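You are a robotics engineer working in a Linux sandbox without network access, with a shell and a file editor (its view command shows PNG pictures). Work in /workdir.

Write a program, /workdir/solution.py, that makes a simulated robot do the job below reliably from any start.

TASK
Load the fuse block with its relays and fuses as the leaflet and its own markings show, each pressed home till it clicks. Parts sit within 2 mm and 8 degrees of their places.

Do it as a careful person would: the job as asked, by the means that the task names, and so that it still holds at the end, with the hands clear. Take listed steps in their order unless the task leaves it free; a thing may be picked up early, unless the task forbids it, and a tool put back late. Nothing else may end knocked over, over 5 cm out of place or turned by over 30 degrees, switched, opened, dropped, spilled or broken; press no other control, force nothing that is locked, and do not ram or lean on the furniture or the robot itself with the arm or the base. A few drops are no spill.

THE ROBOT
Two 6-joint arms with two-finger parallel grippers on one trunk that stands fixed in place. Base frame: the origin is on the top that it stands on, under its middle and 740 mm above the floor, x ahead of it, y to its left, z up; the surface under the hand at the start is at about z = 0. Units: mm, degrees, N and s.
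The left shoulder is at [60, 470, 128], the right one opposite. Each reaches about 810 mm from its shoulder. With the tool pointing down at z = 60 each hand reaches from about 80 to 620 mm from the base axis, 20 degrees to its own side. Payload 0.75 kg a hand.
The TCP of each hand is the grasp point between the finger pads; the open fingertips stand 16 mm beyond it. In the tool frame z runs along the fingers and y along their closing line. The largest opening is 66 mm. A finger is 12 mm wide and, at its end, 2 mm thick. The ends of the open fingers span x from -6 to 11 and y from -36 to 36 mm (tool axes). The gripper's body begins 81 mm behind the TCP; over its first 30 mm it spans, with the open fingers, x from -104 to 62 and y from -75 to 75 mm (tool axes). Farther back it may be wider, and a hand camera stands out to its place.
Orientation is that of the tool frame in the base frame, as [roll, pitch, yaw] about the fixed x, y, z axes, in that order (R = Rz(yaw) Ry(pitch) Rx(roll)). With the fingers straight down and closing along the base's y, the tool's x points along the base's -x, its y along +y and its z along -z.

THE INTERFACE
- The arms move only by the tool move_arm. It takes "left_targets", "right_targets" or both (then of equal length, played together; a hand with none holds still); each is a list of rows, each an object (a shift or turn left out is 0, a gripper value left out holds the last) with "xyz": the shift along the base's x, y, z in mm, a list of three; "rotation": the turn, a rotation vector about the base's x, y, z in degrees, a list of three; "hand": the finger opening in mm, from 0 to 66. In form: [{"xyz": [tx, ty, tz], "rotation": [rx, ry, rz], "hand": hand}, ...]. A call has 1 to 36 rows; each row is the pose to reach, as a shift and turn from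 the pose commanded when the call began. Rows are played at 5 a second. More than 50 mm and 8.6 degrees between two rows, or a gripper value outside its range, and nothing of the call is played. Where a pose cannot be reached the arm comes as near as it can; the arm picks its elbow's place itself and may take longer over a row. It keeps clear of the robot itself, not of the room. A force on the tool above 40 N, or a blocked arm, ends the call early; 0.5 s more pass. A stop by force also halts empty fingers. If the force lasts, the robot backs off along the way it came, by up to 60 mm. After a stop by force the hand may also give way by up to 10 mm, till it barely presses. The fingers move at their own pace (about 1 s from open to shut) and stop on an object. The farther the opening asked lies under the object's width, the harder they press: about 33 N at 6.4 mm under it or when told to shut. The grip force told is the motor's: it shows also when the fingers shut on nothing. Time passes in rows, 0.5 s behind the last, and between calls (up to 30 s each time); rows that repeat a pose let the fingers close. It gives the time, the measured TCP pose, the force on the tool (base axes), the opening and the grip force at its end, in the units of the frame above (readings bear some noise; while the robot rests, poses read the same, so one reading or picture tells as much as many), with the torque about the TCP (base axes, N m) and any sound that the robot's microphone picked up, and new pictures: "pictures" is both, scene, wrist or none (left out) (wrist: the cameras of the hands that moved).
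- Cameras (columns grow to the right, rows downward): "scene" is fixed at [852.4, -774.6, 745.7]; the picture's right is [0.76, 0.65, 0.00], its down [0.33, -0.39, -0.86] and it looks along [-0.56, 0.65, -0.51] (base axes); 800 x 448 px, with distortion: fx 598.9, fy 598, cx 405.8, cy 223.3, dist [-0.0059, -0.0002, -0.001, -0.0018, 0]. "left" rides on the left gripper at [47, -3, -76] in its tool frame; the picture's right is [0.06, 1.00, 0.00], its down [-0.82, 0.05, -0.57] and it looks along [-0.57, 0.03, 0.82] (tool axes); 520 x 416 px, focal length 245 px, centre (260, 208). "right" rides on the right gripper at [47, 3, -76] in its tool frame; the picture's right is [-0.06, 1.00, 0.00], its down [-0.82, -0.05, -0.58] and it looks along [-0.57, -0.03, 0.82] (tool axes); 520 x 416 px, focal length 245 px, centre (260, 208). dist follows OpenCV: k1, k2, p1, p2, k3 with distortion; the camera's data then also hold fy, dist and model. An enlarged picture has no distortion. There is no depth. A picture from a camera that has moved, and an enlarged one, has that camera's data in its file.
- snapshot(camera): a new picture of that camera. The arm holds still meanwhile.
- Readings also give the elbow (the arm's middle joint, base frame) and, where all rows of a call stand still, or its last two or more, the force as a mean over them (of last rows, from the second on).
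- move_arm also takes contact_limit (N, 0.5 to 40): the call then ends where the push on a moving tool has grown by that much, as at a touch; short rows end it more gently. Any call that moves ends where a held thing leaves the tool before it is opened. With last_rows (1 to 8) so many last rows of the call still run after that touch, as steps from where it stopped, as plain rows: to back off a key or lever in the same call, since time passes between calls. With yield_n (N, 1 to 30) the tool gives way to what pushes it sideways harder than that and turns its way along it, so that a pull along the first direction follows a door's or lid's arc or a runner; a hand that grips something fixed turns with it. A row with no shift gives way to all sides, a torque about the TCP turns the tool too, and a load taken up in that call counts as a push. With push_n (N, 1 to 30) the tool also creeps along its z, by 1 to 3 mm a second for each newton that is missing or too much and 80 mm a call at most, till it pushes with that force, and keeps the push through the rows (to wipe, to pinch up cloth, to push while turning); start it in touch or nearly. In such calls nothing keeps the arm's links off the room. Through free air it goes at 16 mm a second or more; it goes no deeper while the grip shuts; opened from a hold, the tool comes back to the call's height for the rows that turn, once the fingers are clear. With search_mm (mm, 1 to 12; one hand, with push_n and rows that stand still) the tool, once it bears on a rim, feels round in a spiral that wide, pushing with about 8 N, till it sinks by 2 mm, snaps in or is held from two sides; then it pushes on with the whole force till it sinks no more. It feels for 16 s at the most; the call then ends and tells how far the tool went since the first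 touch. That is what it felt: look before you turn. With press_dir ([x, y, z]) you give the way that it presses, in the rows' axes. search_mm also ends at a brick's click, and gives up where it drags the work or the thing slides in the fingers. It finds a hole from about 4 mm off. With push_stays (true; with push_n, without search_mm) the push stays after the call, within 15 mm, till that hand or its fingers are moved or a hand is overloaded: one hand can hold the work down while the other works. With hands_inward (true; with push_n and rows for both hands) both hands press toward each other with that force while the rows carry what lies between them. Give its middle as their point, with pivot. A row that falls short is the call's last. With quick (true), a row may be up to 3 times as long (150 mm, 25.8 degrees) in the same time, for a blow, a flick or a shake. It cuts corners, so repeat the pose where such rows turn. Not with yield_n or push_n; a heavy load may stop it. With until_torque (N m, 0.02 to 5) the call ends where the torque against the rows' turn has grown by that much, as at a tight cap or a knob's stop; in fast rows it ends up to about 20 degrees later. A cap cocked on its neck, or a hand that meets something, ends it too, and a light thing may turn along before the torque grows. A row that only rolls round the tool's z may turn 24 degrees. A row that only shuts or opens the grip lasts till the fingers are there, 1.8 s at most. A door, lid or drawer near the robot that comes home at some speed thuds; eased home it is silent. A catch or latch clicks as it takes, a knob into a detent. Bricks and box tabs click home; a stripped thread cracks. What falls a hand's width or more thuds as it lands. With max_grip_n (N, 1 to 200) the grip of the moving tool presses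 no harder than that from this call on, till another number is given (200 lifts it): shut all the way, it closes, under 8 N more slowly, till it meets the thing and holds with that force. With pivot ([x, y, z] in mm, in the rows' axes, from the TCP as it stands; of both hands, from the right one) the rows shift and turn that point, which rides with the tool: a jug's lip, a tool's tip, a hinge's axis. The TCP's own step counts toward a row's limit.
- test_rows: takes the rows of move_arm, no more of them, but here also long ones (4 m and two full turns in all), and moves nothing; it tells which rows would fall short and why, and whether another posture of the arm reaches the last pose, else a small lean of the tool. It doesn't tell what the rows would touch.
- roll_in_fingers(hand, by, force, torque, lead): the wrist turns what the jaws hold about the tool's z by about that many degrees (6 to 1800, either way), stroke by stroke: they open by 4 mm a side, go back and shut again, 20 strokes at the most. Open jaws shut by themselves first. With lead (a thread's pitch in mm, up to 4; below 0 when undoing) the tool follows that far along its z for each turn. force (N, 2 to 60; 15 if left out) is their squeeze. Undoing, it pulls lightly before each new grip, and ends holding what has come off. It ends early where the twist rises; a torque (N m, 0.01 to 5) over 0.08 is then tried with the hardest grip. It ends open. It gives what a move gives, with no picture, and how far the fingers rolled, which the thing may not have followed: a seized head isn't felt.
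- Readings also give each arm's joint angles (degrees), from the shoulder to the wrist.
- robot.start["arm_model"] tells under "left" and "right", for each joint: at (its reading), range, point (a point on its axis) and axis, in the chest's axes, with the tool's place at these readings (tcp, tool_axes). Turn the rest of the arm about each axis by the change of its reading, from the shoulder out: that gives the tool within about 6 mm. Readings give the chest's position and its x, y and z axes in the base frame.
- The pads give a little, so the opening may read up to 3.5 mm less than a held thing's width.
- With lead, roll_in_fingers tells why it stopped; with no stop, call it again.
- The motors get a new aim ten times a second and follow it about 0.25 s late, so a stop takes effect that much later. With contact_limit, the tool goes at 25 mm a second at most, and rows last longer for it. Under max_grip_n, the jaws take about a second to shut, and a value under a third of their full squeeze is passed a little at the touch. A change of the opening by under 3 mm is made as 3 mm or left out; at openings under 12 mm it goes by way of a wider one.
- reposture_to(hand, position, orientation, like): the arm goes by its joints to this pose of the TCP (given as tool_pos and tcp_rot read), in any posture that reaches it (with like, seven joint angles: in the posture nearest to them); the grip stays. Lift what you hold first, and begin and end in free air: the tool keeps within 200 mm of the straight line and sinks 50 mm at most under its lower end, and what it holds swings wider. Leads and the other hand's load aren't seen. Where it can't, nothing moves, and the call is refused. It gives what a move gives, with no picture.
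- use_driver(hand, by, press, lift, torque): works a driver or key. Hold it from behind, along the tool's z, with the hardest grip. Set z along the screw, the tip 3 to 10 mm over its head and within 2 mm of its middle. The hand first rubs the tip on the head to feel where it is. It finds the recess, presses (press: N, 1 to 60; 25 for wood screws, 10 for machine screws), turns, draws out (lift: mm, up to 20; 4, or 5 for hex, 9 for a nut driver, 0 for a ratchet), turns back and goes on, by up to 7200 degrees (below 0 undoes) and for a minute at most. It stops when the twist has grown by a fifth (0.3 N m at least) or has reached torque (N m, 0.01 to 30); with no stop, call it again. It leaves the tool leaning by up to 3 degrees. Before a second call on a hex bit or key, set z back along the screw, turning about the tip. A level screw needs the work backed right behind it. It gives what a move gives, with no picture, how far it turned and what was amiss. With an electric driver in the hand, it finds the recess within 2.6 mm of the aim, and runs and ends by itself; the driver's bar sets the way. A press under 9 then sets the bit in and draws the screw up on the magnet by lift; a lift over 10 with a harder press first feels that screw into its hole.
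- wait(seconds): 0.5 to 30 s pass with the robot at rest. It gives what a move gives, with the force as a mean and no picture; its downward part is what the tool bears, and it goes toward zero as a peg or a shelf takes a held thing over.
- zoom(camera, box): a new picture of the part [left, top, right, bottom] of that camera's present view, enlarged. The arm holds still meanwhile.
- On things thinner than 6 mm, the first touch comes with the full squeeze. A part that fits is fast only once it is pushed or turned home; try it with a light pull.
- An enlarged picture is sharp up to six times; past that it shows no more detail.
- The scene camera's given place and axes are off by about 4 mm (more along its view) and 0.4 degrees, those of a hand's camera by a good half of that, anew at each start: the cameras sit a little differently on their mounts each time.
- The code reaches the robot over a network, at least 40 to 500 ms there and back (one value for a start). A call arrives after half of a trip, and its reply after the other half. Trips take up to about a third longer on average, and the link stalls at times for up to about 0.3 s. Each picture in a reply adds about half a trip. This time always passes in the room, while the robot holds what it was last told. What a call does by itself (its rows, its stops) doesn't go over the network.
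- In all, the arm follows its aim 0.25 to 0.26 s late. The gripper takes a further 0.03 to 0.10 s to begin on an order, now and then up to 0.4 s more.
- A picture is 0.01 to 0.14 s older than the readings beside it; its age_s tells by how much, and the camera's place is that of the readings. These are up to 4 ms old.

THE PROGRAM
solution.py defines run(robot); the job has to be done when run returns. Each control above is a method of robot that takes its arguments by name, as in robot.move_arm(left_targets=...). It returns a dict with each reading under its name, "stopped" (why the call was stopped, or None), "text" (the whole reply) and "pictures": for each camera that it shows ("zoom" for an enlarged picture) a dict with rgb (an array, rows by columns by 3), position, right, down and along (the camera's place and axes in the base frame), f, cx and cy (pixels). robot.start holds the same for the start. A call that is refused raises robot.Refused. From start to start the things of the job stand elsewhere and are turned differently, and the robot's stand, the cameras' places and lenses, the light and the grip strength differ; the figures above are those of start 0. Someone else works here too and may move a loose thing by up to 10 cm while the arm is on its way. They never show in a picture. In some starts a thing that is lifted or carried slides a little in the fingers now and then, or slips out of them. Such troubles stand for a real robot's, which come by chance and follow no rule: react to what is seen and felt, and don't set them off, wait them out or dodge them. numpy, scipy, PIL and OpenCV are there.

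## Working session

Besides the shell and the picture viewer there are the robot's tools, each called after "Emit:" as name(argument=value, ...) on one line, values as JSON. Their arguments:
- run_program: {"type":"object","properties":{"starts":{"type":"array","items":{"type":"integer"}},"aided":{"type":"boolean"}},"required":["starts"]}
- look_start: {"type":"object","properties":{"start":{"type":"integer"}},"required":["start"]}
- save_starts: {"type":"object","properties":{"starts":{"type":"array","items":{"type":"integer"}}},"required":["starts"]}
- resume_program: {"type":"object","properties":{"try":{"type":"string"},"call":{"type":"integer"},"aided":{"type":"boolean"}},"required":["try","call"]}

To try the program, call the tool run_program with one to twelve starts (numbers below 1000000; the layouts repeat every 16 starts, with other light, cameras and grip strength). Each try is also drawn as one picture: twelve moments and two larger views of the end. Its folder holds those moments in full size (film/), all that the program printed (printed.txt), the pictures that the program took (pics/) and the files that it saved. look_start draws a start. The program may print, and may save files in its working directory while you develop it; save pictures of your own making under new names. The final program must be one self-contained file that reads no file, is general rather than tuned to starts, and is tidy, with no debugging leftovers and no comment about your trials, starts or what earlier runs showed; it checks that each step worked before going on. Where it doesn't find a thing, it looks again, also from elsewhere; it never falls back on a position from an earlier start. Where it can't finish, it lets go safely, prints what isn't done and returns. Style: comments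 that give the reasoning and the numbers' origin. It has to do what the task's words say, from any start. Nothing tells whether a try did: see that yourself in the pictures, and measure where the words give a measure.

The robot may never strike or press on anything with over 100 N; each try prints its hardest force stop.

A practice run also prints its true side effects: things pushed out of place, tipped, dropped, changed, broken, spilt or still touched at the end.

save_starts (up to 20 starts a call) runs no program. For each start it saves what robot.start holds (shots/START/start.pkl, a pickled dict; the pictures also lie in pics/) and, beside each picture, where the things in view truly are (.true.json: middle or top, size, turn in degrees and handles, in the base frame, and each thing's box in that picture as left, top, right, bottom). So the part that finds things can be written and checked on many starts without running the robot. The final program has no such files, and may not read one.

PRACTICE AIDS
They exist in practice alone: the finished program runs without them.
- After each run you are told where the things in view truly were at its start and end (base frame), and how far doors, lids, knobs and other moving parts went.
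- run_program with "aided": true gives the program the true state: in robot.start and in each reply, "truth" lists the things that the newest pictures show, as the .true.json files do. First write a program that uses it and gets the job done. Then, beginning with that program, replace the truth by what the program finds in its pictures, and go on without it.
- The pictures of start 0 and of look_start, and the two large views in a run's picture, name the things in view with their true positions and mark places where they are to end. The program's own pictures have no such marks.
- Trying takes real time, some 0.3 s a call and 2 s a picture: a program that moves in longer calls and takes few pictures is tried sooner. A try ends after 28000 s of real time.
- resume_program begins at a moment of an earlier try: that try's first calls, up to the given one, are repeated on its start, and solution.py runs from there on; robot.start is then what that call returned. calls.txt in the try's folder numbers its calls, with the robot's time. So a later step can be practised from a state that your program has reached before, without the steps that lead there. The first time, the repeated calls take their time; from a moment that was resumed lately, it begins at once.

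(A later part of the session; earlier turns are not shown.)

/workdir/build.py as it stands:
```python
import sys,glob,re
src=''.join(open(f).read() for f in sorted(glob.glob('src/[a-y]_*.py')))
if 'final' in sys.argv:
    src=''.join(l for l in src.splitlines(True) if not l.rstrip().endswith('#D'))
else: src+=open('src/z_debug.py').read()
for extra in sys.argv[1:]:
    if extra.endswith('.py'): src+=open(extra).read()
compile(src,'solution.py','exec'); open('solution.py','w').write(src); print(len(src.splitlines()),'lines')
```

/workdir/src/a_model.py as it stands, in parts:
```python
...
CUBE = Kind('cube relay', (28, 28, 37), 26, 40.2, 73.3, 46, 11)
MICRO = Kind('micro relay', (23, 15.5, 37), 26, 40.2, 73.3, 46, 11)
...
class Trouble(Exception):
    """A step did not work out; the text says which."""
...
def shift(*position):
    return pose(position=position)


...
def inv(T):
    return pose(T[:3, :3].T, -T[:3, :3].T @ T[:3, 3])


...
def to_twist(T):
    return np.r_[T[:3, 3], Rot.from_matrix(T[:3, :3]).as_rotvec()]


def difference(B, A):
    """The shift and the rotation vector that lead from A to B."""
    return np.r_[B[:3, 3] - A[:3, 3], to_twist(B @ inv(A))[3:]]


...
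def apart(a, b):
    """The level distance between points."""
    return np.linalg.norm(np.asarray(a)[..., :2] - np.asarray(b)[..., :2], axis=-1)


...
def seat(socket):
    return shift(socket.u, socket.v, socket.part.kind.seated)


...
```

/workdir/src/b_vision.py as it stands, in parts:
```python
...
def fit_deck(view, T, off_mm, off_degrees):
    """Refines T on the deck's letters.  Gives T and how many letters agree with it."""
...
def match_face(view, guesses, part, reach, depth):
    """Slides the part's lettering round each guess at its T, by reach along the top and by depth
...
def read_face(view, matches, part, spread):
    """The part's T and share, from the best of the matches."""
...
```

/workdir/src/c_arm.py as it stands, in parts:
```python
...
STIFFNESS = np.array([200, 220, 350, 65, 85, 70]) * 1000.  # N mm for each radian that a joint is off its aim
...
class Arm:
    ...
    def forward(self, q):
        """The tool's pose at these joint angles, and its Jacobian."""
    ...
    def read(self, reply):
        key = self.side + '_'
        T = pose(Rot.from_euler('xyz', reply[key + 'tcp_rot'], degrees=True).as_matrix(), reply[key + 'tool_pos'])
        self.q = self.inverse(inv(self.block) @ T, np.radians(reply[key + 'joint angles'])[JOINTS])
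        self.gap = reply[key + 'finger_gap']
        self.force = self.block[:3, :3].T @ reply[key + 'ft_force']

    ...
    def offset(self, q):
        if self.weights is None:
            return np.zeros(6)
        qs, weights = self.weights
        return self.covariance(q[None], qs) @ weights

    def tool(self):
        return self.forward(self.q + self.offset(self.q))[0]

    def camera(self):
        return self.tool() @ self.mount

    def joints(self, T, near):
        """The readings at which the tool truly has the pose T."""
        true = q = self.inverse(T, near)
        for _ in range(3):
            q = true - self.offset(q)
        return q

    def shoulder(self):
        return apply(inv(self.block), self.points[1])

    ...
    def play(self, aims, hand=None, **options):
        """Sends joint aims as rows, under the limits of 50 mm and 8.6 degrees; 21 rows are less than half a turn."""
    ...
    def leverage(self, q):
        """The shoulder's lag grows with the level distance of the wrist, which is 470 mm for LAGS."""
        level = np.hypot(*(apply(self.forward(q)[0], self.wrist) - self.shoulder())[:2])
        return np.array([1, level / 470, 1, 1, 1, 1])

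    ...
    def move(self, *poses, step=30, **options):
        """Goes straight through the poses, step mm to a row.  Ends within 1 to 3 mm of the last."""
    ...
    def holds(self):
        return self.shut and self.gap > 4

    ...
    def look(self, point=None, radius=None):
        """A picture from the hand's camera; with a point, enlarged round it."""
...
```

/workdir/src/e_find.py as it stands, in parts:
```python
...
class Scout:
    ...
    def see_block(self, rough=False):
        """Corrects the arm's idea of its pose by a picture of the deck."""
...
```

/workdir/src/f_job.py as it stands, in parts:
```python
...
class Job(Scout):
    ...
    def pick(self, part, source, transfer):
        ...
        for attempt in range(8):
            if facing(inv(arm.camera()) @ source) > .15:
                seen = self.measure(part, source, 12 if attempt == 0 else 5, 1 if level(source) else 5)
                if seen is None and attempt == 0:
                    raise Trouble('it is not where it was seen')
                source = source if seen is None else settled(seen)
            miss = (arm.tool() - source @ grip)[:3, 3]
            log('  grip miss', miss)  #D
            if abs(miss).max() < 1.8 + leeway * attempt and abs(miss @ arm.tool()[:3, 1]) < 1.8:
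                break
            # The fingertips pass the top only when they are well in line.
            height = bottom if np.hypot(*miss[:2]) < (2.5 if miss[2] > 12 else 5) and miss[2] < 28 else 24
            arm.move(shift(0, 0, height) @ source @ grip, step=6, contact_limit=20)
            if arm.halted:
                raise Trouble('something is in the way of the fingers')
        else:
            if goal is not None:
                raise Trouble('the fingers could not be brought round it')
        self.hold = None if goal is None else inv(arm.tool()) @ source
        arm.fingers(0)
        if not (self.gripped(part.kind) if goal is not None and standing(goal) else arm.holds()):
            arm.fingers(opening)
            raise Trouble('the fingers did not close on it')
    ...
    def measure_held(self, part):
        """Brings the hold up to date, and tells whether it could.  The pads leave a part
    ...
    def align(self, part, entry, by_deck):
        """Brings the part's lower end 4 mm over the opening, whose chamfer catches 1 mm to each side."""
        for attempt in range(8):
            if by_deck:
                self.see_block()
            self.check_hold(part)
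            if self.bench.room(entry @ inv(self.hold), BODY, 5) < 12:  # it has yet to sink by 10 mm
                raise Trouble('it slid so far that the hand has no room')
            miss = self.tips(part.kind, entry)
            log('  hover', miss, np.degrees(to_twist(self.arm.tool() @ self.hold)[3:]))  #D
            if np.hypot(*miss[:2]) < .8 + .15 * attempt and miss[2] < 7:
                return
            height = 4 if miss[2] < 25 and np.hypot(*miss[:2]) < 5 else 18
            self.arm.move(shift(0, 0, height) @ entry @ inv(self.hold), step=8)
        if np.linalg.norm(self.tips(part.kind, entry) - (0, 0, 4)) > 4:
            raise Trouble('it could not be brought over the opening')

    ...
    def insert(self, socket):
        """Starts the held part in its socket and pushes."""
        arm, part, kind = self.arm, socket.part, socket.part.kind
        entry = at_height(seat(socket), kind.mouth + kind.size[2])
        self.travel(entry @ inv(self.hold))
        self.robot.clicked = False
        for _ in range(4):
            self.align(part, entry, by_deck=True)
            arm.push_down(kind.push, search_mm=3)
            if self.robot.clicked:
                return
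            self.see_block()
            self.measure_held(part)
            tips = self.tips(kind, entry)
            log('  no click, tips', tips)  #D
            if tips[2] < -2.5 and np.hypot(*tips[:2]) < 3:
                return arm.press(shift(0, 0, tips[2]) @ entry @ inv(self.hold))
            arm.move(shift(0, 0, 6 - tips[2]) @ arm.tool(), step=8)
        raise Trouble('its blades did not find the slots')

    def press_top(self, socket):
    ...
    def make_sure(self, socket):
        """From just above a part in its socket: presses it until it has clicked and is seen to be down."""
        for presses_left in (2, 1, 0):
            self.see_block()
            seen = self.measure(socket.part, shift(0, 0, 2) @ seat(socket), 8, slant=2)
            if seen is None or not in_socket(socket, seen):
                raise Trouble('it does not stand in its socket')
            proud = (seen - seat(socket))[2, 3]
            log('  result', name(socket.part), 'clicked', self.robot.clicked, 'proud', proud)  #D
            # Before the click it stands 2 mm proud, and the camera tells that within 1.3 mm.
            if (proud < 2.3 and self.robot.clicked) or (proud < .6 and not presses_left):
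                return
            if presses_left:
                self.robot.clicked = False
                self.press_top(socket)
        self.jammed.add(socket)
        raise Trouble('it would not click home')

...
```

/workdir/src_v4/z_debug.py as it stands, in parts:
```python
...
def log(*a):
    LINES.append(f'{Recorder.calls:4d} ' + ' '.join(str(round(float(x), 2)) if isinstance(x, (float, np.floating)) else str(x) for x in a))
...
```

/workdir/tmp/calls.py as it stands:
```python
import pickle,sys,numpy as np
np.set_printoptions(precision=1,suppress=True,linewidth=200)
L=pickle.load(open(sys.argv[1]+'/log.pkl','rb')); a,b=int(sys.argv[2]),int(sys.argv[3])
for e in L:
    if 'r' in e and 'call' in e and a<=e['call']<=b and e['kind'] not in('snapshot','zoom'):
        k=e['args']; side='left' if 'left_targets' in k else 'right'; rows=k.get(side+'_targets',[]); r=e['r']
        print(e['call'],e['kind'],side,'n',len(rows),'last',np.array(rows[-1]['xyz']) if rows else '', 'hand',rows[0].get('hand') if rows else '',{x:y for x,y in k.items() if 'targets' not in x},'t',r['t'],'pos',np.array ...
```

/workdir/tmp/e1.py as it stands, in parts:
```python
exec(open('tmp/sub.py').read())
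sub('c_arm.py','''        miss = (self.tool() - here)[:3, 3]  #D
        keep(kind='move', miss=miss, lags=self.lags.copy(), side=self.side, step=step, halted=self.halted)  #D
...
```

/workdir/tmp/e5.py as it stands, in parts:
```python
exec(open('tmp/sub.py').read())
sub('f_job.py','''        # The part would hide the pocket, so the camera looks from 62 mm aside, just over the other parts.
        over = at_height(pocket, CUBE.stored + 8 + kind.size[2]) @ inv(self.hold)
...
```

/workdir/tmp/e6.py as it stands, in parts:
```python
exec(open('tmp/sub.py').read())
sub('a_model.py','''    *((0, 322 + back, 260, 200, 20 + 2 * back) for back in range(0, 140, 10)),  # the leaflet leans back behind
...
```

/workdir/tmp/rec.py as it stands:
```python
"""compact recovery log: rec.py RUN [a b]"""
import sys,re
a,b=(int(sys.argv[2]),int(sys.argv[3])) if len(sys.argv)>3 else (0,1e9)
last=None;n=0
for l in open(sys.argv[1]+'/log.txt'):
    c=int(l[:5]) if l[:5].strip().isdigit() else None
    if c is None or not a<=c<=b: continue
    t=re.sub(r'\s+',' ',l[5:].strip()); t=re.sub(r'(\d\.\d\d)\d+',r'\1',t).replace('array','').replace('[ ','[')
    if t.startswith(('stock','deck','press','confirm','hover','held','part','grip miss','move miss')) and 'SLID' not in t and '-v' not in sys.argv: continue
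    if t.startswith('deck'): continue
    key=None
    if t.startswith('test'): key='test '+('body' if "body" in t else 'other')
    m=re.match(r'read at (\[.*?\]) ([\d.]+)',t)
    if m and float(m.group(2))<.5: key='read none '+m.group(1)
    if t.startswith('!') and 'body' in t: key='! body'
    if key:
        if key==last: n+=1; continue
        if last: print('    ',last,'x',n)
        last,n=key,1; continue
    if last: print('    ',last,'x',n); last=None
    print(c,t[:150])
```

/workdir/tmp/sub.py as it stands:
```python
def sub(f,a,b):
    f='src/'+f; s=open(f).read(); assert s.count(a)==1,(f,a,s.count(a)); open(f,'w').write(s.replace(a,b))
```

```bash
cd /workdir && python tmp/rec.py runs/027_start5 1007 1027 -v | cut -c1-130; python tmp/rec.py runs/027_start5 484 535 -v | cut -c1-130 | grep -v "press 1[49]\|press 2[37]"
```

```text
1007 == yellow cartridge fuse 60 right lean 0.0 goal [-8. -49. 61.3 0. 0. 0. ]
1011 part 0.91 [276.42 -80.91 38.17] [-0.36 0.09 0.46]
1011 grip miss [0.49 3.19 33.91]
1013 part 0.91 [276.44 -81.3 37.97] [-0.44 0.15 0.49]
1013 grip miss [-0.64 0.91 25.67]
1015 part 0.91 [276.96 -81.5 38.51] [-0.35 -0.01 0.4 ]
1015 grip miss [-0.7 -0.27 2.93]
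1017 part 0.91 [276.67 -81.26 38.49] [-0.33 0.06 0.45]
1017 grip miss [-0.06 -0.63 2.89]
1019 part 0.91 [276.9 -81.24 38.4 ] [-0.37 -0.01 0.39]
1019 grip miss [0.61 -2.11 2.89]
1021 part 0.91 [277. -81.22 38.4 ] [-0.36 0.02 0.41]
1021 grip miss [0.61 -2.12 2.89]
1023 part 0.91 [276.91 -81.16 38.42] [-0.29 0.01 0.37]
1023 grip miss [1.04 -1.91 2.88]
1025 part 0.91 [276.92 -81.16 38.43] [-0.3 -0. 0.38]
1025 grip miss [1.03 -1.91 2.86]
1026 TROUBLE the fingers could not be brought round it
485 held 0.93 [0.05 -0.07 0.47] [0.28 -0.32 0.09]
485 no click, tips [-1.47 0.03 -6.56]
486 press 8 [-5.19 1.3 8.9 ] [-0.03 -0.5 -0.23] 0.84
491 press 30 [-6.07 5.43 25.3 ] [0.32 -0.59 -2.15] 0.27
492 press 33 [-6.44 6.8 28. ] [0.18 -1.01 -2.36] 0.27
497 part 0.95 [2.32 -1.49 73.8 ] [1.37 2.92 -0.22]
497 result black micro relay WIPE clicked False proud 0.5
505 press 8 [0.36 1.25 12.2 ] [-0.57 0.96 1.16] 0.53
510 press 30 [-3.93 1.75 28.1 ] [0.52 0.27 0.57] 0.4
511 press 33 [-4.97 3.75 31.7 ] [0.41 0.36 0.47] 0.4
516 part 0.96 [1.38 -1.67 74.25] [0.93 3.51 -0.1 ]
516 result black micro relay WIPE clicked False proud 0.95
524 press 8 [-3.77 1.27 9.9 ] [-0.09 0.59 0.76] 0.34
529 press 30 [-3.48 2.21 27.9 ] [0.67 0.13 0.24] 0.17
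530 press 33 [-3.96 4.57 30.5 ] [0.67 0.04 0.15] 0.27
535 part 0.96 [1.35 -1.33 74.08] [0.45 3.38 -0.03]
535 result black micro relay WIPE clicked False proud 0.78
535 TROUBLE it would not click home
```

```bash
cd /workdir && python tmp/calls.py runs/027_start5 1012 1020 | cut -c1-170; cat > tmp/clk.py <<'E'
import sys,re,glob
for d in sorted(sum((glob.glob(a) for a in sys.argv[1:]),[])):
    out=[];cur=None;seq=[]
    for l in open(d+'/log.txt'):
        t=l[5:].replace('[',' ').replace(']',' ').split()
        if not t: continue
        if t[0]=='==': cur=f"{t[4]}{t[5][0]}{float(t[7]):.0f}"; seq=[]; last=None
        if t[0]=='press': last=f"{t[1]}/{float(t[4]):.0f}"
        if t[0]=='part': tilt=float(t[6])
        if t[0]=='result' and t[3]=='relay':
            seq.append(f"{last}({tilt:.0f}°)")
            if t[6]=='True' or len(seq)==3: out.append(cur+':'+'>'.join(seq)+('' if t[6]=='True' else ' JAM'))
    print(d[5:],' '.join(out))
E
python tmp/clk.py 'runs/024*' 'runs/02[67]*'
```

```text
1012 move_arm right n 4 last [-2.7  1.9 -9.9] hand None {'contact_limit': 20} t 1624.0 pos [ 215.3 -424.1   67.8] F [-0.3  0.   0.8] gap 31.9  []
1014 move_arm right n 7 last [ -1.3   0.9 -25. ] hand None {'contact_limit': 20} t 1626.5 pos [ 213.6 -423.5   45.6] F [ 1.1 -0.4  2.4] gap 31.9  []
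1016 move_arm right n 3 last [-0.3 -1.4 -0.4] hand None {'contact_limit': 20} t 1628.2 pos [ 213.4 -423.9   45.5] F [0.7 1.3 0.3] gap 31.9  []
1018 move_arm right n 3 last [ 0.2  0.  -0.7] hand None {'contact_limit': 20} t 1629.9 pos [ 211.9 -424.7   45.4] F [ 1.2  0.5 -0.9] gap 31.9  []
1020 move_arm right n 3 last [ 0.4 -0.1 -0.1] hand None {'contact_limit': 20} t 1631.6 pos [ 211.9 -424.8   45.4] F [1.3 0.9 0.2] gap 31.9  []
024_start32 STARTr4:19/20(-1°) MAINr0:14/16(-0°) PUMPr0:23/22(-1°) FANr0:23/18(-2°) WIPEr0:23/24(-1°) FOGr0:33/28(-3°)>14/17(-3°) HORNr0:33/27(-3°)>8/19(-2°)
024_start33 STARTr10:14/17(-1°) MAINr0:14/16(-2°) PUMPr0:23/23(-3°) FANr0:23/21(-2°) WIPEr0:23/24(-3°) FOGr0:19/20(-2°) HORNr0:33/29(-3°)>33/29(-3°)>27/27(-3°)
024_start36 STARTl24:14/17(0°) MAINl12:14/18(0°) PUMPl0:19/19(-0°) FANl0:19/18(0°) WIPEl2:19/19(-2°) FOGl0:19/20(-1°) HORNl0:23/20(-1°)
024_start37 FANl26:19/19(-0°) PUMPr0:23/22(2°) MAINr18:23/17(3°) STARTr22:27/20(3°) FOGr22:33/28(4°)>33/36(4°)>19/24(3°) HORNl16:23/22(-1°) WIPEr32:27/21(2°)
024_start38 PUMPl38:19/19(-1°) FANl22:19/20(-1°) MAINr28:33/24(4°)>30/36(4°)>33/33(4°) JAM MAINr0:27/24(3°) STARTr26:30/23(4°) WIPEr26:33/26(3°)>33/31(4°)>33/31(4°) JAM FOGl24:19/19(-0°) HORNl14:19/23(-2°)
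024_start39 PUMPl26:23/21(-1°) FANl14:14/21(-0°) MAINr24:23/17(2°) STARTr32:23/18(0°) WIPEl26:14/18(-0°) FOGl16:19/23(-1°) HORNl6:19/18(-1°)
024_start40 MAINl6:19/23(-0°) PUMPl0:14/18(-0°) FANl0:19/18(0°) WIPEr42:30/21(2°) FOGr38:33/22(3°)>8/15(2°) HORNr26:23/20(1°)
024_start42 STARTl26:19/19(-1°) MAINl14:14/18(-0°) PUMPl0:14/22(-0°) FANl0:19/17(-1°) WIPEl6:23/22(-1°) FOGl0:23/20(-1°) HORNl0:19/19(-1°)
024_start45 PUMPl26:19/18(-0°) FANl12:14/15(-0°) MAINr24:23/18(2°) STARTr32:23/17(0°) WIPEl26:23/21(-3°) FOGl16:19/19(-1°) HORNl6:23/22(-2°)
024_start46 MAINl16:14/18(-0°) PUMPl2:19/20(-1°) STARTl28:19/19(-1°) FANl0:19/20(-1°) WIPEl4:19/21(-0°) FOGl0:33/31(-3°)>23/27(-1°) HORNl0:19/18(-2°)
026_start0 STARTr4:19/21(-1°) MAINr0:19/19(-0°) PUMPr0:23/19(-1°) FANr0:23/18(-1°) WIPEr0:23/19(-1°) FOGr0:23/20(-1°) HORNr0:27/21(-2°)
026_start2 STARTl22:19/21(-1°) MAINl8:19/20(-1°) PUMPl0:8/17(-0°) FANl0:23/27(-1°) WIPEl0:19/18(-1°) FOGl0:19/19(-0°) HORNl0:23/19(-1°)
026_start5 PUMPl40:19/19(0°) FANl24:19/20(-2°) STARTr24:23/18(1°) MAINr18:23/18(3°) FOGr22:23/18(2°) WIPEr26:33/23(3°)>30/28(3°) HORNl16:14/18(-0°)
026_start7 PUMPl26:19/18(0°) FANl14:19/17(-0°) MAINr24:23/17(-0°) STARTr32:27/19(0°) FOGl18:19/18(-0°) HORNl8:23/23(-0°)
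027_start2 STARTl22:19/20(-0°) MAINl8:14/16(0°) PUMPl0:19/19(-0°) FANl0:23/20(-2°) WIPEl0:19/20(-1°) FOGl0:19/19(-0°) HORNl0:23/20(-1°)
027_start5 PUMPl40:14/19(0°) FANl24:23/25(-3°) STARTr24:27/18(3°) MAINr22:33/23(4°)>33/28(4°)>33/29(4°) JAM FOGr22:27/22(1°) WIPEr26:33/28(3°)>33/32(4°)>33/30(3°) JAM WIPEr0:23/19(1°) HORNl16:19/21(-2°)
027_start7 PUMPl26:19/18(0°) FANl14:19/18(-0°) MAINr24:27/22(-0°) STARTr32:23/17(0°) FOGl18:23/23(-1°) HORNl8:19/24(-0°) WIPEr20:27/20(-0°)
```

```bash
cd /workdir && cat > tmp/x_press.py <<'E'


class Arm(Arm):
    def press(self, T):
        q = self.joints(T, self.q)
        give = -self.forward(q)[1][2] / STIFFNESS
        log('  PRESS start', (self.tool() - T)[:3, 3], 'wrist', self.leverage(q)[1] * 470, 'radial', (T[:3, 3] - self.shoulder())[:2] / apart(T[:3, 3], self.shoulder()))
        for newtons in (8, 14, 19, 23, 27, 30, 33):
            self.play([q + newtons * give] * 4)
            job = self.job; part = job.cur.part
            C, n = fit_deck(self.look(), inv(self.camera()), 5, 2); true = inv(C) @ inv(self.mount)
            guess = self.tool() @ job.hold if self.holds() else seat(job.cur)
            view = self.look(guess[:3, 3], 24)
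            seen, share = read_face(view, match_face(view, [inv(self.camera()) @ guess], part, 6, 3), part, (5, 5, 5, 5, 5, 5))
            d = difference(true, T); e = difference(inv(C) @ seen, seat(job.cur))
            log('  PRESS', newtons, self.force.round(0), 'read', (self.tool() - T)[:3, 3].round(1), 'true', n, d[:3].round(1), np.degrees(d[3:]).round(1), 'part', round(share, 2), *((e[:3].round(1), np.degrees(e[3:]).round(1)) if share > .7 else ()), self.robot.clicked)
            if self.robot.clicked or self.halted or self.force[2] > 34:
                break
        self.play([self.q] * 2)


class Job(Job):
    def advance(self, socket, source):
        self.cur = socket
        for a in self.arms: a.job = self
        super().advance(socket, source)

    def load(self, sockets):
        super().load([s for s in sockets if s.part.text in ('MAIN', 'WIPE', 'HORN')])


_run = run
def run(robot):
    global print
    print = lambda *a: None
    _run(robot)
E
python build.py tmp/x_press.py
```

```text
1572 lines
```

Emit:
run_program(starts=[38,33], aided=true)

```text
start 38: the program ran to its end; ended at 454 s after 390 calls; force stops 0; side effects: none; picture: runs/028_start38/film.png
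truly, at the start (base frame, mm): black cube relay middle [381.0, 128.0, 22.0], turned -95.0 degrees; grey cube relay middle [431.0, 124.0, 22.0], turned -95.0 degrees; blue cube relay middle [377.0, 74.0, 22.0], turned -95.0 degrees; brown cube relay middle [426.0, 70.0, 22.0], turned -95.0 degrees; white micro relay middle [327.0, 78.0, 22.0], turned -95.0 degrees; green micro relay middle [282.0, 136.0, 22.0], turned -95.0 degrees; black micro relay middle [331.0, 132.0, 22.0], turned -95.0 degrees; red maxi fuse middle [354.0, -372.0, 20.0], turned -95.0 degrees; orange maxi fuse middle [394.0, -375.0, 20.0], turned -95.0 degrees; yellow maxi fuse middle [349.0, -425.0, 20.0], turned -95.0 degrees; blue maxi fuse middle [389.0, -429.0, 20.0], turned -95.0 degrees; pink cartridge fuse middle [274.0, -365.0, 24.0], turned -95.0 degrees; green cartridge fuse middle [314.0, -368.0, 24.0], turned -95.0 degrees; blue cartridge fuse middle [234.0, -361.0, 24.0], turned -95.0 degrees; red cartridge fuse middle [309.0, -422.0, 24.0], turned -95.0 degrees; yellow cartridge fuse middle [230.0, -415.0, 24.0], turned -95.0 degrees
truly, at the end (base frame, mm): black cube relay middle [381.0, 128.0, 22.0], turned -95.0 degrees; grey cube relay middle [431.0, 124.0, 22.0], turned -95.0 degrees; blue cube relay middle [384.0, -182.0, 55.0], turned -95.0 degrees; brown cube relay middle [427.0, 70.0, 22.0], turned -93.0 degrees; white micro relay middle [344.0, -50.0, 55.0], turned -95.0 degrees; green micro relay middle [282.0, 136.0, 22.0], turned -95.0 degrees; black micro relay middle [336.0, -147.0, 55.0], turned -95.0 degrees; red maxi fuse middle [354.0, -372.0, 20.0], turned -95.0 degrees; orange maxi fuse middle [394.0, -375.0, 20.0], turned -95.0 degrees; yellow maxi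 fuse middle [349.0, -425.0, 20.0], turned -95.0 degrees; blue maxi fuse middle [389.0, -429.0, 20.0], turned -95.0 degrees; pink cartridge fuse middle [274.0, -365.0, 24.0], turned -95.0 degrees; green cartridge fuse middle [314.0, -368.0, 24.0], turned -95.0 degrees; blue cartridge fuse middle [234.0, -361.0, 24.0], turned -95.0 degrees; red cartridge fuse middle [309.0, -422.0, 24.0], turned -95.0 degrees; yellow cartridge fuse middle [230.0, -415.0, 24.0], turned -95.0 degrees

start 33: the program ran to its end; ended at 343 s after 242 calls; force stops 0; side effects: none; picture: runs/028_start33/film.png
truly, at the start (base frame, mm): black cube relay middle [117.0, -260.0, 22.0], turned 87.0 degrees; grey cube relay middle [67.0, -257.0, 22.0], turned 87.0 degrees; blue cube relay middle [120.0, -206.0, 22.0], turned 87.0 degrees; brown cube relay middle [70.0, -203.0, 22.0], turned 87.0 degrees; white micro relay middle [170.0, -208.0, 22.0], turned 87.0 degrees; green micro relay middle [217.0, -265.0, 22.0], turned 87.0 degrees; black micro relay middle [167.0, -262.0, 22.0], turned 87.0 degrees; red maxi fuse middle [130.0, 241.0, 20.0], turned 87.0 degrees; orange maxi fuse middle [90.0, 243.0, 20.0], turned 87.0 degrees; yellow maxi fuse middle [133.0, 294.0, 20.0], turned 87.0 degrees; blue maxi fuse middle [93.0, 297.0, 20.0], turned 87.0 degrees; pink cartridge fuse middle [210.0, 236.0, 24.0], turned 87.0 degrees; green cartridge fuse middle [170.0, 238.0, 24.0], turned 87.0 degrees; blue cartridge fuse middle [250.0, 234.0, 24.0], turned 87.0 degrees; red cartridge fuse middle [173.0, 292.0, 24.0], turned 87.0 degrees; yellow cartridge fuse middle [253.0, 288.0, 24.0], turned 87.0 degrees
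truly, at the end (base frame, mm): black cube relay middle [117.0, -260.0, 22.0], turned 87.0 degrees; grey cube relay middle [67.0, -257.0, 22.0], turned 87.0 degrees; blue cube relay middle [105.0, 49.0, 55.0], turned 87.0 degrees; brown cube relay middle [70.0, -203.0, 22.0], turned 87.0 degrees; white micro relay middle [149.0, -81.0, 55.0], turned 87.0 degrees; green micro relay middle [217.0, -265.0, 22.0], turned 87.0 degrees; black micro relay middle [154.0, 15.0, 55.0], turned 87.0 degrees; red maxi fuse middle [130.0, 241.0, 20.0], turned 87.0 degrees; orange maxi fuse middle [90.0, 243.0, 20.0], turned 87.0 degrees; yellow maxi fuse middle [133.0, 294.0, 20.0], turned 87.0 degrees; blue maxi fuse middle [93.0, 297.0, 20.0], turned 87.0 degrees; pink cartridge fuse middle [210.0, 236.0, 24.0], turned 87.0 degrees; blue cartridge fuse middle [250.0, 234.0, 24.0], turned 87.0 degrees; yellow cartridge fuse middle [253.0, 288.0, 24.0], turned 87.0 degrees; pink cartridge fuse middle [213.0, 290.0, 24.0], turned 87.0 degrees
```

```bash
cd /workdir && for s in 38 33; do grep -E "PRESS|==|result|TROUBLE" runs/028_start$s/log.txt | sed -E 's/ +/ /g; s/\[ /[/g; s/ \]/]/g; s/PRESS //; s/\. / /g; s/goal.*//' | grep -vE "^ ?[0-9]+ (14|23|30) .*False" | cut -c1-175; done
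```

```text
 45 == blue cube relay MAIN right lean 20.0 
 72 start [-0.46 -0.15 -0.08] wrist 382.63 radial [-0.72 0.69]
 75 8 [-4 0 9.] read [-1.5 -0.9 -0.1] true 5 [-1.3 -0.3 -0.4] [-0 0.2 -0.3] part 0.91 [-1.1 -0.3 3.1] [-0.2 0.7 -0.1] False
 81 19 [-2 0 18.] read [-0.5 -0.9 -1.4] true 4 [-0.4 -0.5 -1.3] [-0.2 -0 -0.2] part 0.91 [0.4 -0.6 2.8] [0.1 2.5 0.] False
 87 27 [-5 1 24.] read [0 -0.6 -2.1] true 5 [0.1 -0.5 -1.7] [-0.1 -0.2 -0.2] part 0.91 [0.9 -0.6 2.5] [0.3 3.7 -0.2] False
 93 33 [-4 2 28.] read [0.1 -0.6 -2.3] true 4 [0.2 -0.6 -1.9] [-0.1 -0.1 -0.2] part 0.91 [1.1 -0.7 2.4] [0.3 4 -0.2] False
 98 result blue cube relay MAIN clicked False proud 2.67
 105 start [1.23 0.41 0.67] wrist 385.48 radial [-0.72 0.7]
 108 8 [1 1 12.] read [1.2 0.4 0.5] true 4 [1.4 0.4 0.6] [0.2 0.5 0.] part 0 False
 114 19 [-1 2 20.] read [1.6 0.1 0.2] true 4 [1.7 0.1 0.1] [0.1 0.5 0.2] part 0 False
 120 27 [-2 2 28.] read [1.9 -0 -0.1] true 4 [2.1 -0.2 -0.2] [0.1 0.4 0.3] part 0 False
 126 33 [-2 3 34.] read [1.9 0 -0.4] true 4 [2.2 -0.2 -0.2] [0.2 0.2 0.2] part 0 False
 131 result blue cube relay MAIN clicked False proud 2.13
 138 start [0.7 1.6 1.06] wrist 386.34 radial [-0.72 0.69]
 141 8 [1 0 11.] read [1.2 2 -0.] true 4 [1.4 2 -0.2] [0.1 0.4 -0.1] part 0 False
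 147 19 [-0 3 24.] read [1.2 2.2 -0.4] true 4 [1.4 2.3 -0.5] [0.3 0.2 -0.1] part 0 False
 153 27 [-2 2 29.] read [1.7 2.4 -0.6] true 4 [1.5 2.2 -0.7] [0.3 0.2 0.1] part 0 False
 159 33 [-3 2 29.] read [1.7 2.3 -0.7] true 4 [1.6 2.2 -0.7] [0.4 0.2 0.1] part 0 False
 164 result blue cube relay MAIN clicked False proud 1.53
 164 TROUBLE it would not click home
 179 == blue cube relay MAIN right lean 0.0 
 202 start [-1.06 -0.46 -0.02] wrist 437.64 radial [-0.72 0.69]
 205 8 [0 -1 14.] read [-1.1 -0.4 -0.1] true 10 [-1.1 -0.4 -0.1] [0.3 0.2 0.3] part 0.91 [-1.1 -0.4 3.] [-0 0.3 0.3] False
 211 19 [-1 -0 20.] read [0.3 -0.1 -1.6] true 10 [0 -0.3 -1.2] [-0.1 0 0.1] part 0.91 [0.7 -0.4 3.1] [0.1 2.3 0.2] False
 217 27 [-3 3 25.] read [0.6 0.1 -5.] true 10 [0.5 -0.3 -4.5] [-0.2 -0.2 0.] part 0.91 [1.5 -0.3 0.3] [0.2 3.8 -0.3] True
 222 result blue cube relay MAIN clicked True proud 0.5
 224 == black micro relay WIPE right lean 26.0 
 252 start [-1.26 -0.53 -0.05] wrist 353.16 radial [-0.81 0.59]
 255 8 [-4 2 8.] read [-1.2 -0.3 -0.2] true 7 [-1.1 -0.2 -0.] [0 0.4 -0.2] part 0.94 [-1.2 -0.2 2.8] [0.3 0.7 -0.3] False
 261 19 [-5 1 17.] read [-0.6 -0.6 -0.8] true 8 [-0.4 -0.7 -0.7] [0.3 0.1 0.] part 0.94 [-0.1 -0.7 2.6] [1 2.2 -0.3] False
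 267 27 [-7 3 21.] read [-0.1 -0.7 -2.7] true 6 [-0.1 -0.5 -2.4] [-0.2 -0.1 0.4] part 0.95 [0.4 -0.6 1.] [0.6 2.9 0.1] False
 273 33 [-8 4 25.] read [-0 -0.6 -3.] true 7 [-0.1 -0.6 -2.6] [0.1 -0.3 0.1] part 0.94 [0.5 -0.7 0.9] [0.9 3.1 -0.3] False
 278 result black micro relay WIPE clicked False proud 0.66
 285 start [-0.32 1.18 1.42] wrist 356.25 radial [-0.81 0.59]
 288 8 [1 3 15.] read [-0.4 2 1.1] true 10 [-0.4 2 1.2] [0.2 0.1 0.1] part 0 False
 294 19 [-1 3 23.] read [-0.2 2.1 0.9] true 10 [-0.2 2 1.1] [0.2 0 0.1] part 0 False
 300 27 [-2 5 29.] read [-0 1.9 0.7] true 10 [-0 1.8 0.9] [0.2 -0.1 0.] part 0 False
 308 result black micro relay WIPE clicked False proud -0.06
 315 start [-1.12 -0.38 1.] wrist 355.12 radial [-0.81 0.59]
 318 8 [-4 1 11.] read [-1.2 0.1 0.6] true 11 [-1.2 -0.1 0.9] [-0 0.2 0.2] part 0 False
 324 19 [-3 0 25.] read [-1 -0.1 0.3] true 11 [-0.9 -0.2 0.6] [-0 0.1 0.1] part 0 False
 330 27 [-2 1 28.] read [-1 -0.1 0.1] true 11 [-0.8 -0.2 0.6] [-0 0 0.1] part 0 False
 336 33 [-3 2 36.] read [-0.9 -0.6 -0.1] true 11 [-0.9 -0.7 0.3] [0.1 -0.1 0.1] part 0 False
 341 result black micro relay WIPE clicked False proud -0.76
 346 == white micro relay HORN left lean 14.0 
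 374 start [2.31 0.3 0.01] wrist 544.79 radial [0.82 0.57]
 377 8 [4 2 17.] read [1 0.1 -0.] true 9 [1 0.1 -0.4] [0.3 0.1 -0.1] part 0.93 [0.8 0 3.6] [0.2 0.2 -0.1] False
 383 19 [7 5 23.] read [0.5 -0.1 -4.4] true 9 [0.6 -0.1 -4.6] [0.2 -0.1 -0.] part 0.93 [0.3 -0.2 -0.5] [0.6 -0.7 -0.] True
 388 result white micro relay HORN clicked True proud -0.73
 42 == blue cube relay MAIN right lean 0.0 
 65 start [-1.4 0.92 -0.07] wrist 527.36 radial [1 -0.03]
 68 8 [1 -0 12.] read [-0.2 0.3 -0.8] true 5 [-0.3 0 -0.6] [-0.2 0 -0.1] part 0.91 [-0.3 0 2.5] [-0.3 -1.8 -0.1] False
 71 14 [1 0 16.] read [-0.7 0.5 -3.2] true 6 [-0.7 0 -3.1] [-0.2 0.3 -0.2] part 0.91 [-1 0.1 0.5] [-0.1 -2.6 -0.2] True
 76 result blue cube relay MAIN clicked True proud 0.59
 78 == black micro relay WIPE right lean 0.0 
 105 start [0.68 -0.53 -0.01] wrist 486.1 radial [0.99 -0.13]
 108 8 [4 -1 19.] read [0.5 0.1 -0.3] true 9 [0.6 -0.2 -0.1] [0.1 -0.1 0.2] part 0.95 [0.5 -0.2 3.7] [-0.5 -0 0.1] False
 114 19 [1 -0 22.] read [0.8 0.5 -0.6] true 9 [0.5 -0.1 -0.8] [-0 -0.2 0.1] part 0.95 [0.4 -0.1 3.] [-0.6 -0.3 -0.] False
 117 23 [6 0 24.] read [-0 0.4 -4.7] true 9 [-0.2 -0.1 -4.8] [-0 0.2 0.1] part 0.95 [-0.6 -0.1 -0.4] [-0.6 -2 0.] True
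 122 result black micro relay WIPE clicked True proud -0.35
 124 == white micro relay HORN right lean 0.0 
 148 start [0.9 -0.08 -0.] wrist 398.48 radial [0.99 -0.16]
 151 8 [2 -1 12.] read [0.9 0 -0.] true 3 [0.9 -0 0.] [-0.2 -0.3 0.2] part 0.92 [1 -0 2.8] [0 -0.5 0.2] False
 157 19 [0 -1 20.] read [0.4 0.1 -1.] true 4 [0.1 -0 -0.9] [-0.1 -0.1 0.2] part 0.93 [-0.4 0 2.8] [0.2 -1.9 0.1] False
 163 27 [4 -1 24.] read [-0.6 0.4 -3.5] true 3 [-0.4 -0 -3.6] [-0 0.3 0.1] part 0.93 [-1.2 -0 0.4] [0.7 -3.6 -0.] False
 169 33 [4 -1 28.] read [-0.6 0.3 -4.3] true 3 [-0.5 -0.1 -4.2] [0 0.4 0.1] part 0.93 [-1.2 -0 -0.3] [0.5 -4.4 0.] False
 174 result white micro relay HORN clicked False proud 0.55
 181 start [0.01 0.04 0.1] wrist 402.36 radial [0.99 -0.15]
 184 8 [4 -2 9.] read [-0.4 0.4 -2.4] true 6 [-0.3 0.4 -2.3] [-0.2 0.1 0.1] part 0.26 False
 190 19 [0 0 19.] read [-0.5 0.9 -2.5] true 6 [-0.4 0.8 -2.4] [-0.1 -0 0.2] part 0.26 False
 196 27 [3 -0 26.] read [-0.4 0.9 -2.6] true 6 [-0.3 0.8 -2.5] [-0.1 0.1 0.2] part 0.27 False
 202 33 [3 -1 29.] read [-0.3 0.6 -2.7] true 6 [-0.3 0.4 -2.6] [-0 0 0.1] part 0.26 False
 207 result white micro relay HORN clicked False proud 0.24
 214 start [-0.22 -0.39 0.33] wrist 402.48 radial [0.99 -0.15]
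 217 8 [3 -2 8.] read [-0.8 -0.2 -2.5] true 5 [-0.9 -0.3 -2.6] [-0.1 0.1 0.1] part 0.21 False
 223 19 [3 -1 19.] read [-0.8 -0.2 -2.6] true 5 [-0.9 -0.4 -2.6] [-0 0.1 0.1] part 0 False
 229 27 [4 -1 25.] read [-0.8 -0.1 -2.6] true 5 [-0.9 -0.4 -2.6] [-0.1 0.1 0.1] part 0.23 False
 235 33 [4 -0 31.] read [-0.7 -0.1 -2.6] true 5 [-0.8 -0.4 -2.6] [-0.1 0.1 0.1] part 0.22 False
 240 result white micro relay HORN clicked False proud -0.02
```

```bash
cd /workdir && cat > tmp/e7.py <<'E'
exec(open('tmp/sub.py').read())
sub('f_job.py','''            if self.robot.clicked:
                return
            self.see_block()
            self.measure_held(part)
            tips = self.tips(kind, entry)
            log('  no click, tips', tips)  #D
            if tips[2] < -2.5 and np.hypot(*tips[:2]) < 3:
                return arm.press(shift(0, 0, tips[2]) @ entry @ inv(self.hold))
            arm.move(shift(0, 0, 6 - tips[2]) @ arm.tool(), step=8)
        raise Trouble('its blades did not find the slots')
''','''            if self.robot.clicked or self.press_held(part, entry):
                return
            arm.move(shift(0, 0, 6 - self.tips(kind, entry)[2]) @ arm.tool(), step=8)
        raise Trouble('its blades did not find the slots')

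    def press_held(self, part, entry):
        """Presses the held part home if its blades are in the slots, and tells whether they are.
        The push has slid them 1.5 mm to the slots' far end, and a part that leans by 4 degrees does
        not click.  So they are eased back to the middle, and the hand presses from straight over them."""
        arm, depth = self.arm, self.tips(part.kind, entry)[2]
        arm.move(shift(0, 0, depth + 2) @ entry @ inv(self.hold), step=3)
        for _ in range(3):
            self.see_block()
            self.measure_held(part)
            tips = self.tips(part.kind, entry)
            log('  no click, tips', depth, tips, np.degrees(to_twist(self.arm.tool() @ self.hold)[3:]))  #D
            if tips[2] > -1.5 or np.hypot(*tips[:2]) > 3:
                return False
            arm.press(shift(*tips[:2], min(tips[2], depth)) @ entry @ inv(self.hold))
            if self.robot.clicked:
                break
        return True
''')
sub('f_job.py','''            if (proud < 2.3 and self.robot.clicked) or (proud < .6 and not presses_left):
''','''            if proud < 2.3 and self.robot.clicked:
''')
sub('f_job.py','''            # Before the click it stands 2 mm proud, and the camera tells that within 1.3 mm.
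''','''            # Before the click it stands 3 mm proud, and the camera tells that within 1.3 mm.
''')
sub('c_arm.py','give = -self.forward(q)[1][2] / STIFFNESS','give = -self.forward(q + self.offset(q))[1][2] / STIFFNESS')
sub('f_job.py','''and abs(miss @ arm.tool()[:3, 1]) < 1.8:''','''and abs(miss @ arm.tool()[:3, 1]) < 1.5 + .2 * attempt:''')
sub('f_job.py','''            if arm.halted:
                raise Trouble('something is in the way''','''            if arm.halted and (arm.tool() - source @ grip)[2, 3] > 4:
                raise Trouble('something is in the way''')
sub('f_job.py','BODY, 5) < 12:  # it has yet to sink by 10 mm','BODY, 5) < 8:  # it has yet to sink so far')
E
python tmp/e7.py; cat > tmp/x_rel.py <<'E'


class Job(Job):
    def load(self, sockets):
        super().load([s for s in sockets if s.part.kind in (CUBE, MICRO)])


_run = run
def run(robot):
    global print
    import builtins
    print = lambda *a: None if str(a[0]).startswith('Not done') else builtins.print(*a)
    _run(robot)
E
python build.py tmp/x_rel.py
```

```text
1561 lines
```

Emit:
run_program(starts=[38,33], aided=true)

```text
start 38: the program ran to its end; ended at 483 s after 329 calls; force stops 0; side effects: none; picture: runs/029_start38/film.png
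truly, at the start (base frame, mm): black cube relay middle [381.0, 128.0, 22.0], turned -95.0 degrees; grey cube relay middle [431.0, 124.0, 22.0], turned -95.0 degrees; blue cube relay middle [377.0, 74.0, 22.0], turned -95.0 degrees; brown cube relay middle [426.0, 70.0, 22.0], turned -95.0 degrees; white micro relay middle [327.0, 78.0, 22.0], turned -95.0 degrees; green micro relay middle [282.0, 136.0, 22.0], turned -95.0 degrees; black micro relay middle [331.0, 132.0, 22.0], turned -95.0 degrees; red maxi fuse middle [354.0, -372.0, 20.0], turned -95.0 degrees; orange maxi fuse middle [394.0, -375.0, 20.0], turned -95.0 degrees; yellow maxi fuse middle [349.0, -425.0, 20.0], turned -95.0 degrees; blue maxi fuse middle [389.0, -429.0, 20.0], turned -95.0 degrees; pink cartridge fuse middle [274.0, -365.0, 24.0], turned -95.0 degrees; green cartridge fuse middle [314.0, -368.0, 24.0], turned -95.0 degrees; blue cartridge fuse middle [234.0, -361.0, 24.0], turned -95.0 degrees; red cartridge fuse middle [309.0, -422.0, 24.0], turned -95.0 degrees; yellow cartridge fuse middle [230.0, -415.0, 24.0], turned -95.0 degrees
truly, at the end (base frame, mm): black cube relay middle [395.0, -58.0, 55.0], turned -95.0 degrees; grey cube relay middle [389.0, -120.0, 55.0], turned -95.0 degrees; blue cube relay middle [384.0, -182.0, 55.0], turned -95.0 degrees; brown cube relay middle [378.0, -244.0, 55.0], turned -95.0 degrees; white micro relay middle [344.0, -50.0, 55.0], turned -95.0 degrees; green micro relay middle [340.0, -98.0, 55.0], turned -95.0 degrees; black micro relay middle [336.0, -147.0, 55.0], turned -95.0 degrees; red maxi fuse middle [354.0, -372.0, 20.0], turned -95.0 degrees; orange maxi fuse middle [394.0, -375.0, 20.0], turned -95.0 degrees; yellow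 maxi fuse middle [349.0, -425.0, 20.0], turned -95.0 degrees; blue maxi fuse middle [389.0, -429.0, 20.0], turned -95.0 degrees; pink cartridge fuse middle [274.0, -365.0, 24.0], turned -95.0 degrees; green cartridge fuse middle [314.0, -368.0, 24.0], turned -95.0 degrees; blue cartridge fuse middle [234.0, -361.0, 24.0], turned -95.0 degrees; red cartridge fuse middle [309.0, -422.0, 24.0], turned -95.0 degrees; yellow cartridge fuse middle [230.0, -415.0, 24.0], turned -95.0 degrees

start 33: the program ran to its end; ended at 463 s after 295 calls; force stops 0; side effects: none; picture: runs/029_start33/film.png
truly, at the start (base frame, mm): black cube relay middle [117.0, -260.0, 22.0], turned 87.0 degrees; grey cube relay middle [67.0, -257.0, 22.0], turned 87.0 degrees; blue cube relay middle [120.0, -206.0, 22.0], turned 87.0 degrees; brown cube relay middle [70.0, -203.0, 22.0], turned 87.0 degrees; white micro relay middle [170.0, -208.0, 22.0], turned 87.0 degrees; green micro relay middle [217.0, -265.0, 22.0], turned 87.0 degrees; black micro relay middle [167.0, -262.0, 22.0], turned 87.0 degrees; red maxi fuse middle [130.0, 241.0, 20.0], turned 87.0 degrees; orange maxi fuse middle [90.0, 243.0, 20.0], turned 87.0 degrees; yellow maxi fuse middle [133.0, 294.0, 20.0], turned 87.0 degrees; blue maxi fuse middle [93.0, 297.0, 20.0], turned 87.0 degrees; pink cartridge fuse middle [210.0, 236.0, 24.0], turned 87.0 degrees; green cartridge fuse middle [170.0, 238.0, 24.0], turned 87.0 degrees; blue cartridge fuse middle [250.0, 234.0, 24.0], turned 87.0 degrees; red cartridge fuse middle [173.0, 292.0, 24.0], turned 87.0 degrees; yellow cartridge fuse middle [253.0, 288.0, 24.0], turned 87.0 degrees
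truly, at the end (base frame, mm): black cube relay middle [98.0, -74.0, 55.0], turned 87.0 degrees; grey cube relay middle [102.0, -12.0, 55.0], turned 87.0 degrees; blue cube relay middle [105.0, 50.0, 55.0], turned 87.0 degrees; brown cube relay middle [109.0, 111.0, 55.0], turned 87.0 degrees; white micro relay middle [149.0, -80.0, 55.0], turned 87.0 degrees; green micro relay middle [152.0, -32.0, 55.0], turned 87.0 degrees; black micro relay middle [154.0, 16.0, 55.0], turned 87.0 degrees; red maxi fuse middle [130.0, 241.0, 20.0], turned 87.0 degrees; orange maxi fuse middle [90.0, 243.0, 20.0], turned 87.0 degrees; yellow maxi fuse middle [133.0, 294.0, 20.0], turned 87.0 degrees; blue maxi fuse middle [93.0, 297.0, 20.0], turned 87.0 degrees; pink cartridge fuse middle [210.0, 236.0, 24.0], turned 87.0 degrees; blue cartridge fuse middle [250.0, 234.0, 24.0], turned 87.0 degrees; yellow cartridge fuse middle [253.0, 288.0, 24.0], turned 87.0 degrees; pink cartridge fuse middle [213.0, 290.0, 24.0], turned 87.0 degrees
```

```bash
cd /workdir && python tmp/clk.py 'runs/029*' ; cp -r src src_v5; wc -l src/*; ls runs | tail -20
```

```text
029_start33 STARTr10:14/17(-0°) MAINr0:14/19(-0°) PUMPr0:19/20(0°) FANr0:19/20(0°) WIPEr0:23/23(-1°) FOGr0:19/18(-0°) HORNr0:23/21(-1°)
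029_start38 PUMPl38:19/20(-1°) FANl22:19/21(0°) MAINr20:27/22(4°) STARTr26:27/19(3°) WIPEr26:23/18(2°) FOGl24:19/22(-1°) HORNl14:19/27(-1°)
  223 src/a_model.py
  283 src/b_vision.py
  297 src/c_arm.py
  189 src/d_plan.py
  213 src/e_find.py
  319 src/f_job.py
   24 src/z_debug.py
 1548 total
024_start38
024_start39
024_start40
024_start42
024_start45
024_start46
025_start0
025_start2
025_start5
026_start0
026_start2
026_start5
026_start7
027_start2
027_start5
027_start7
028_start33
028_start38
029_start33
029_start38
```

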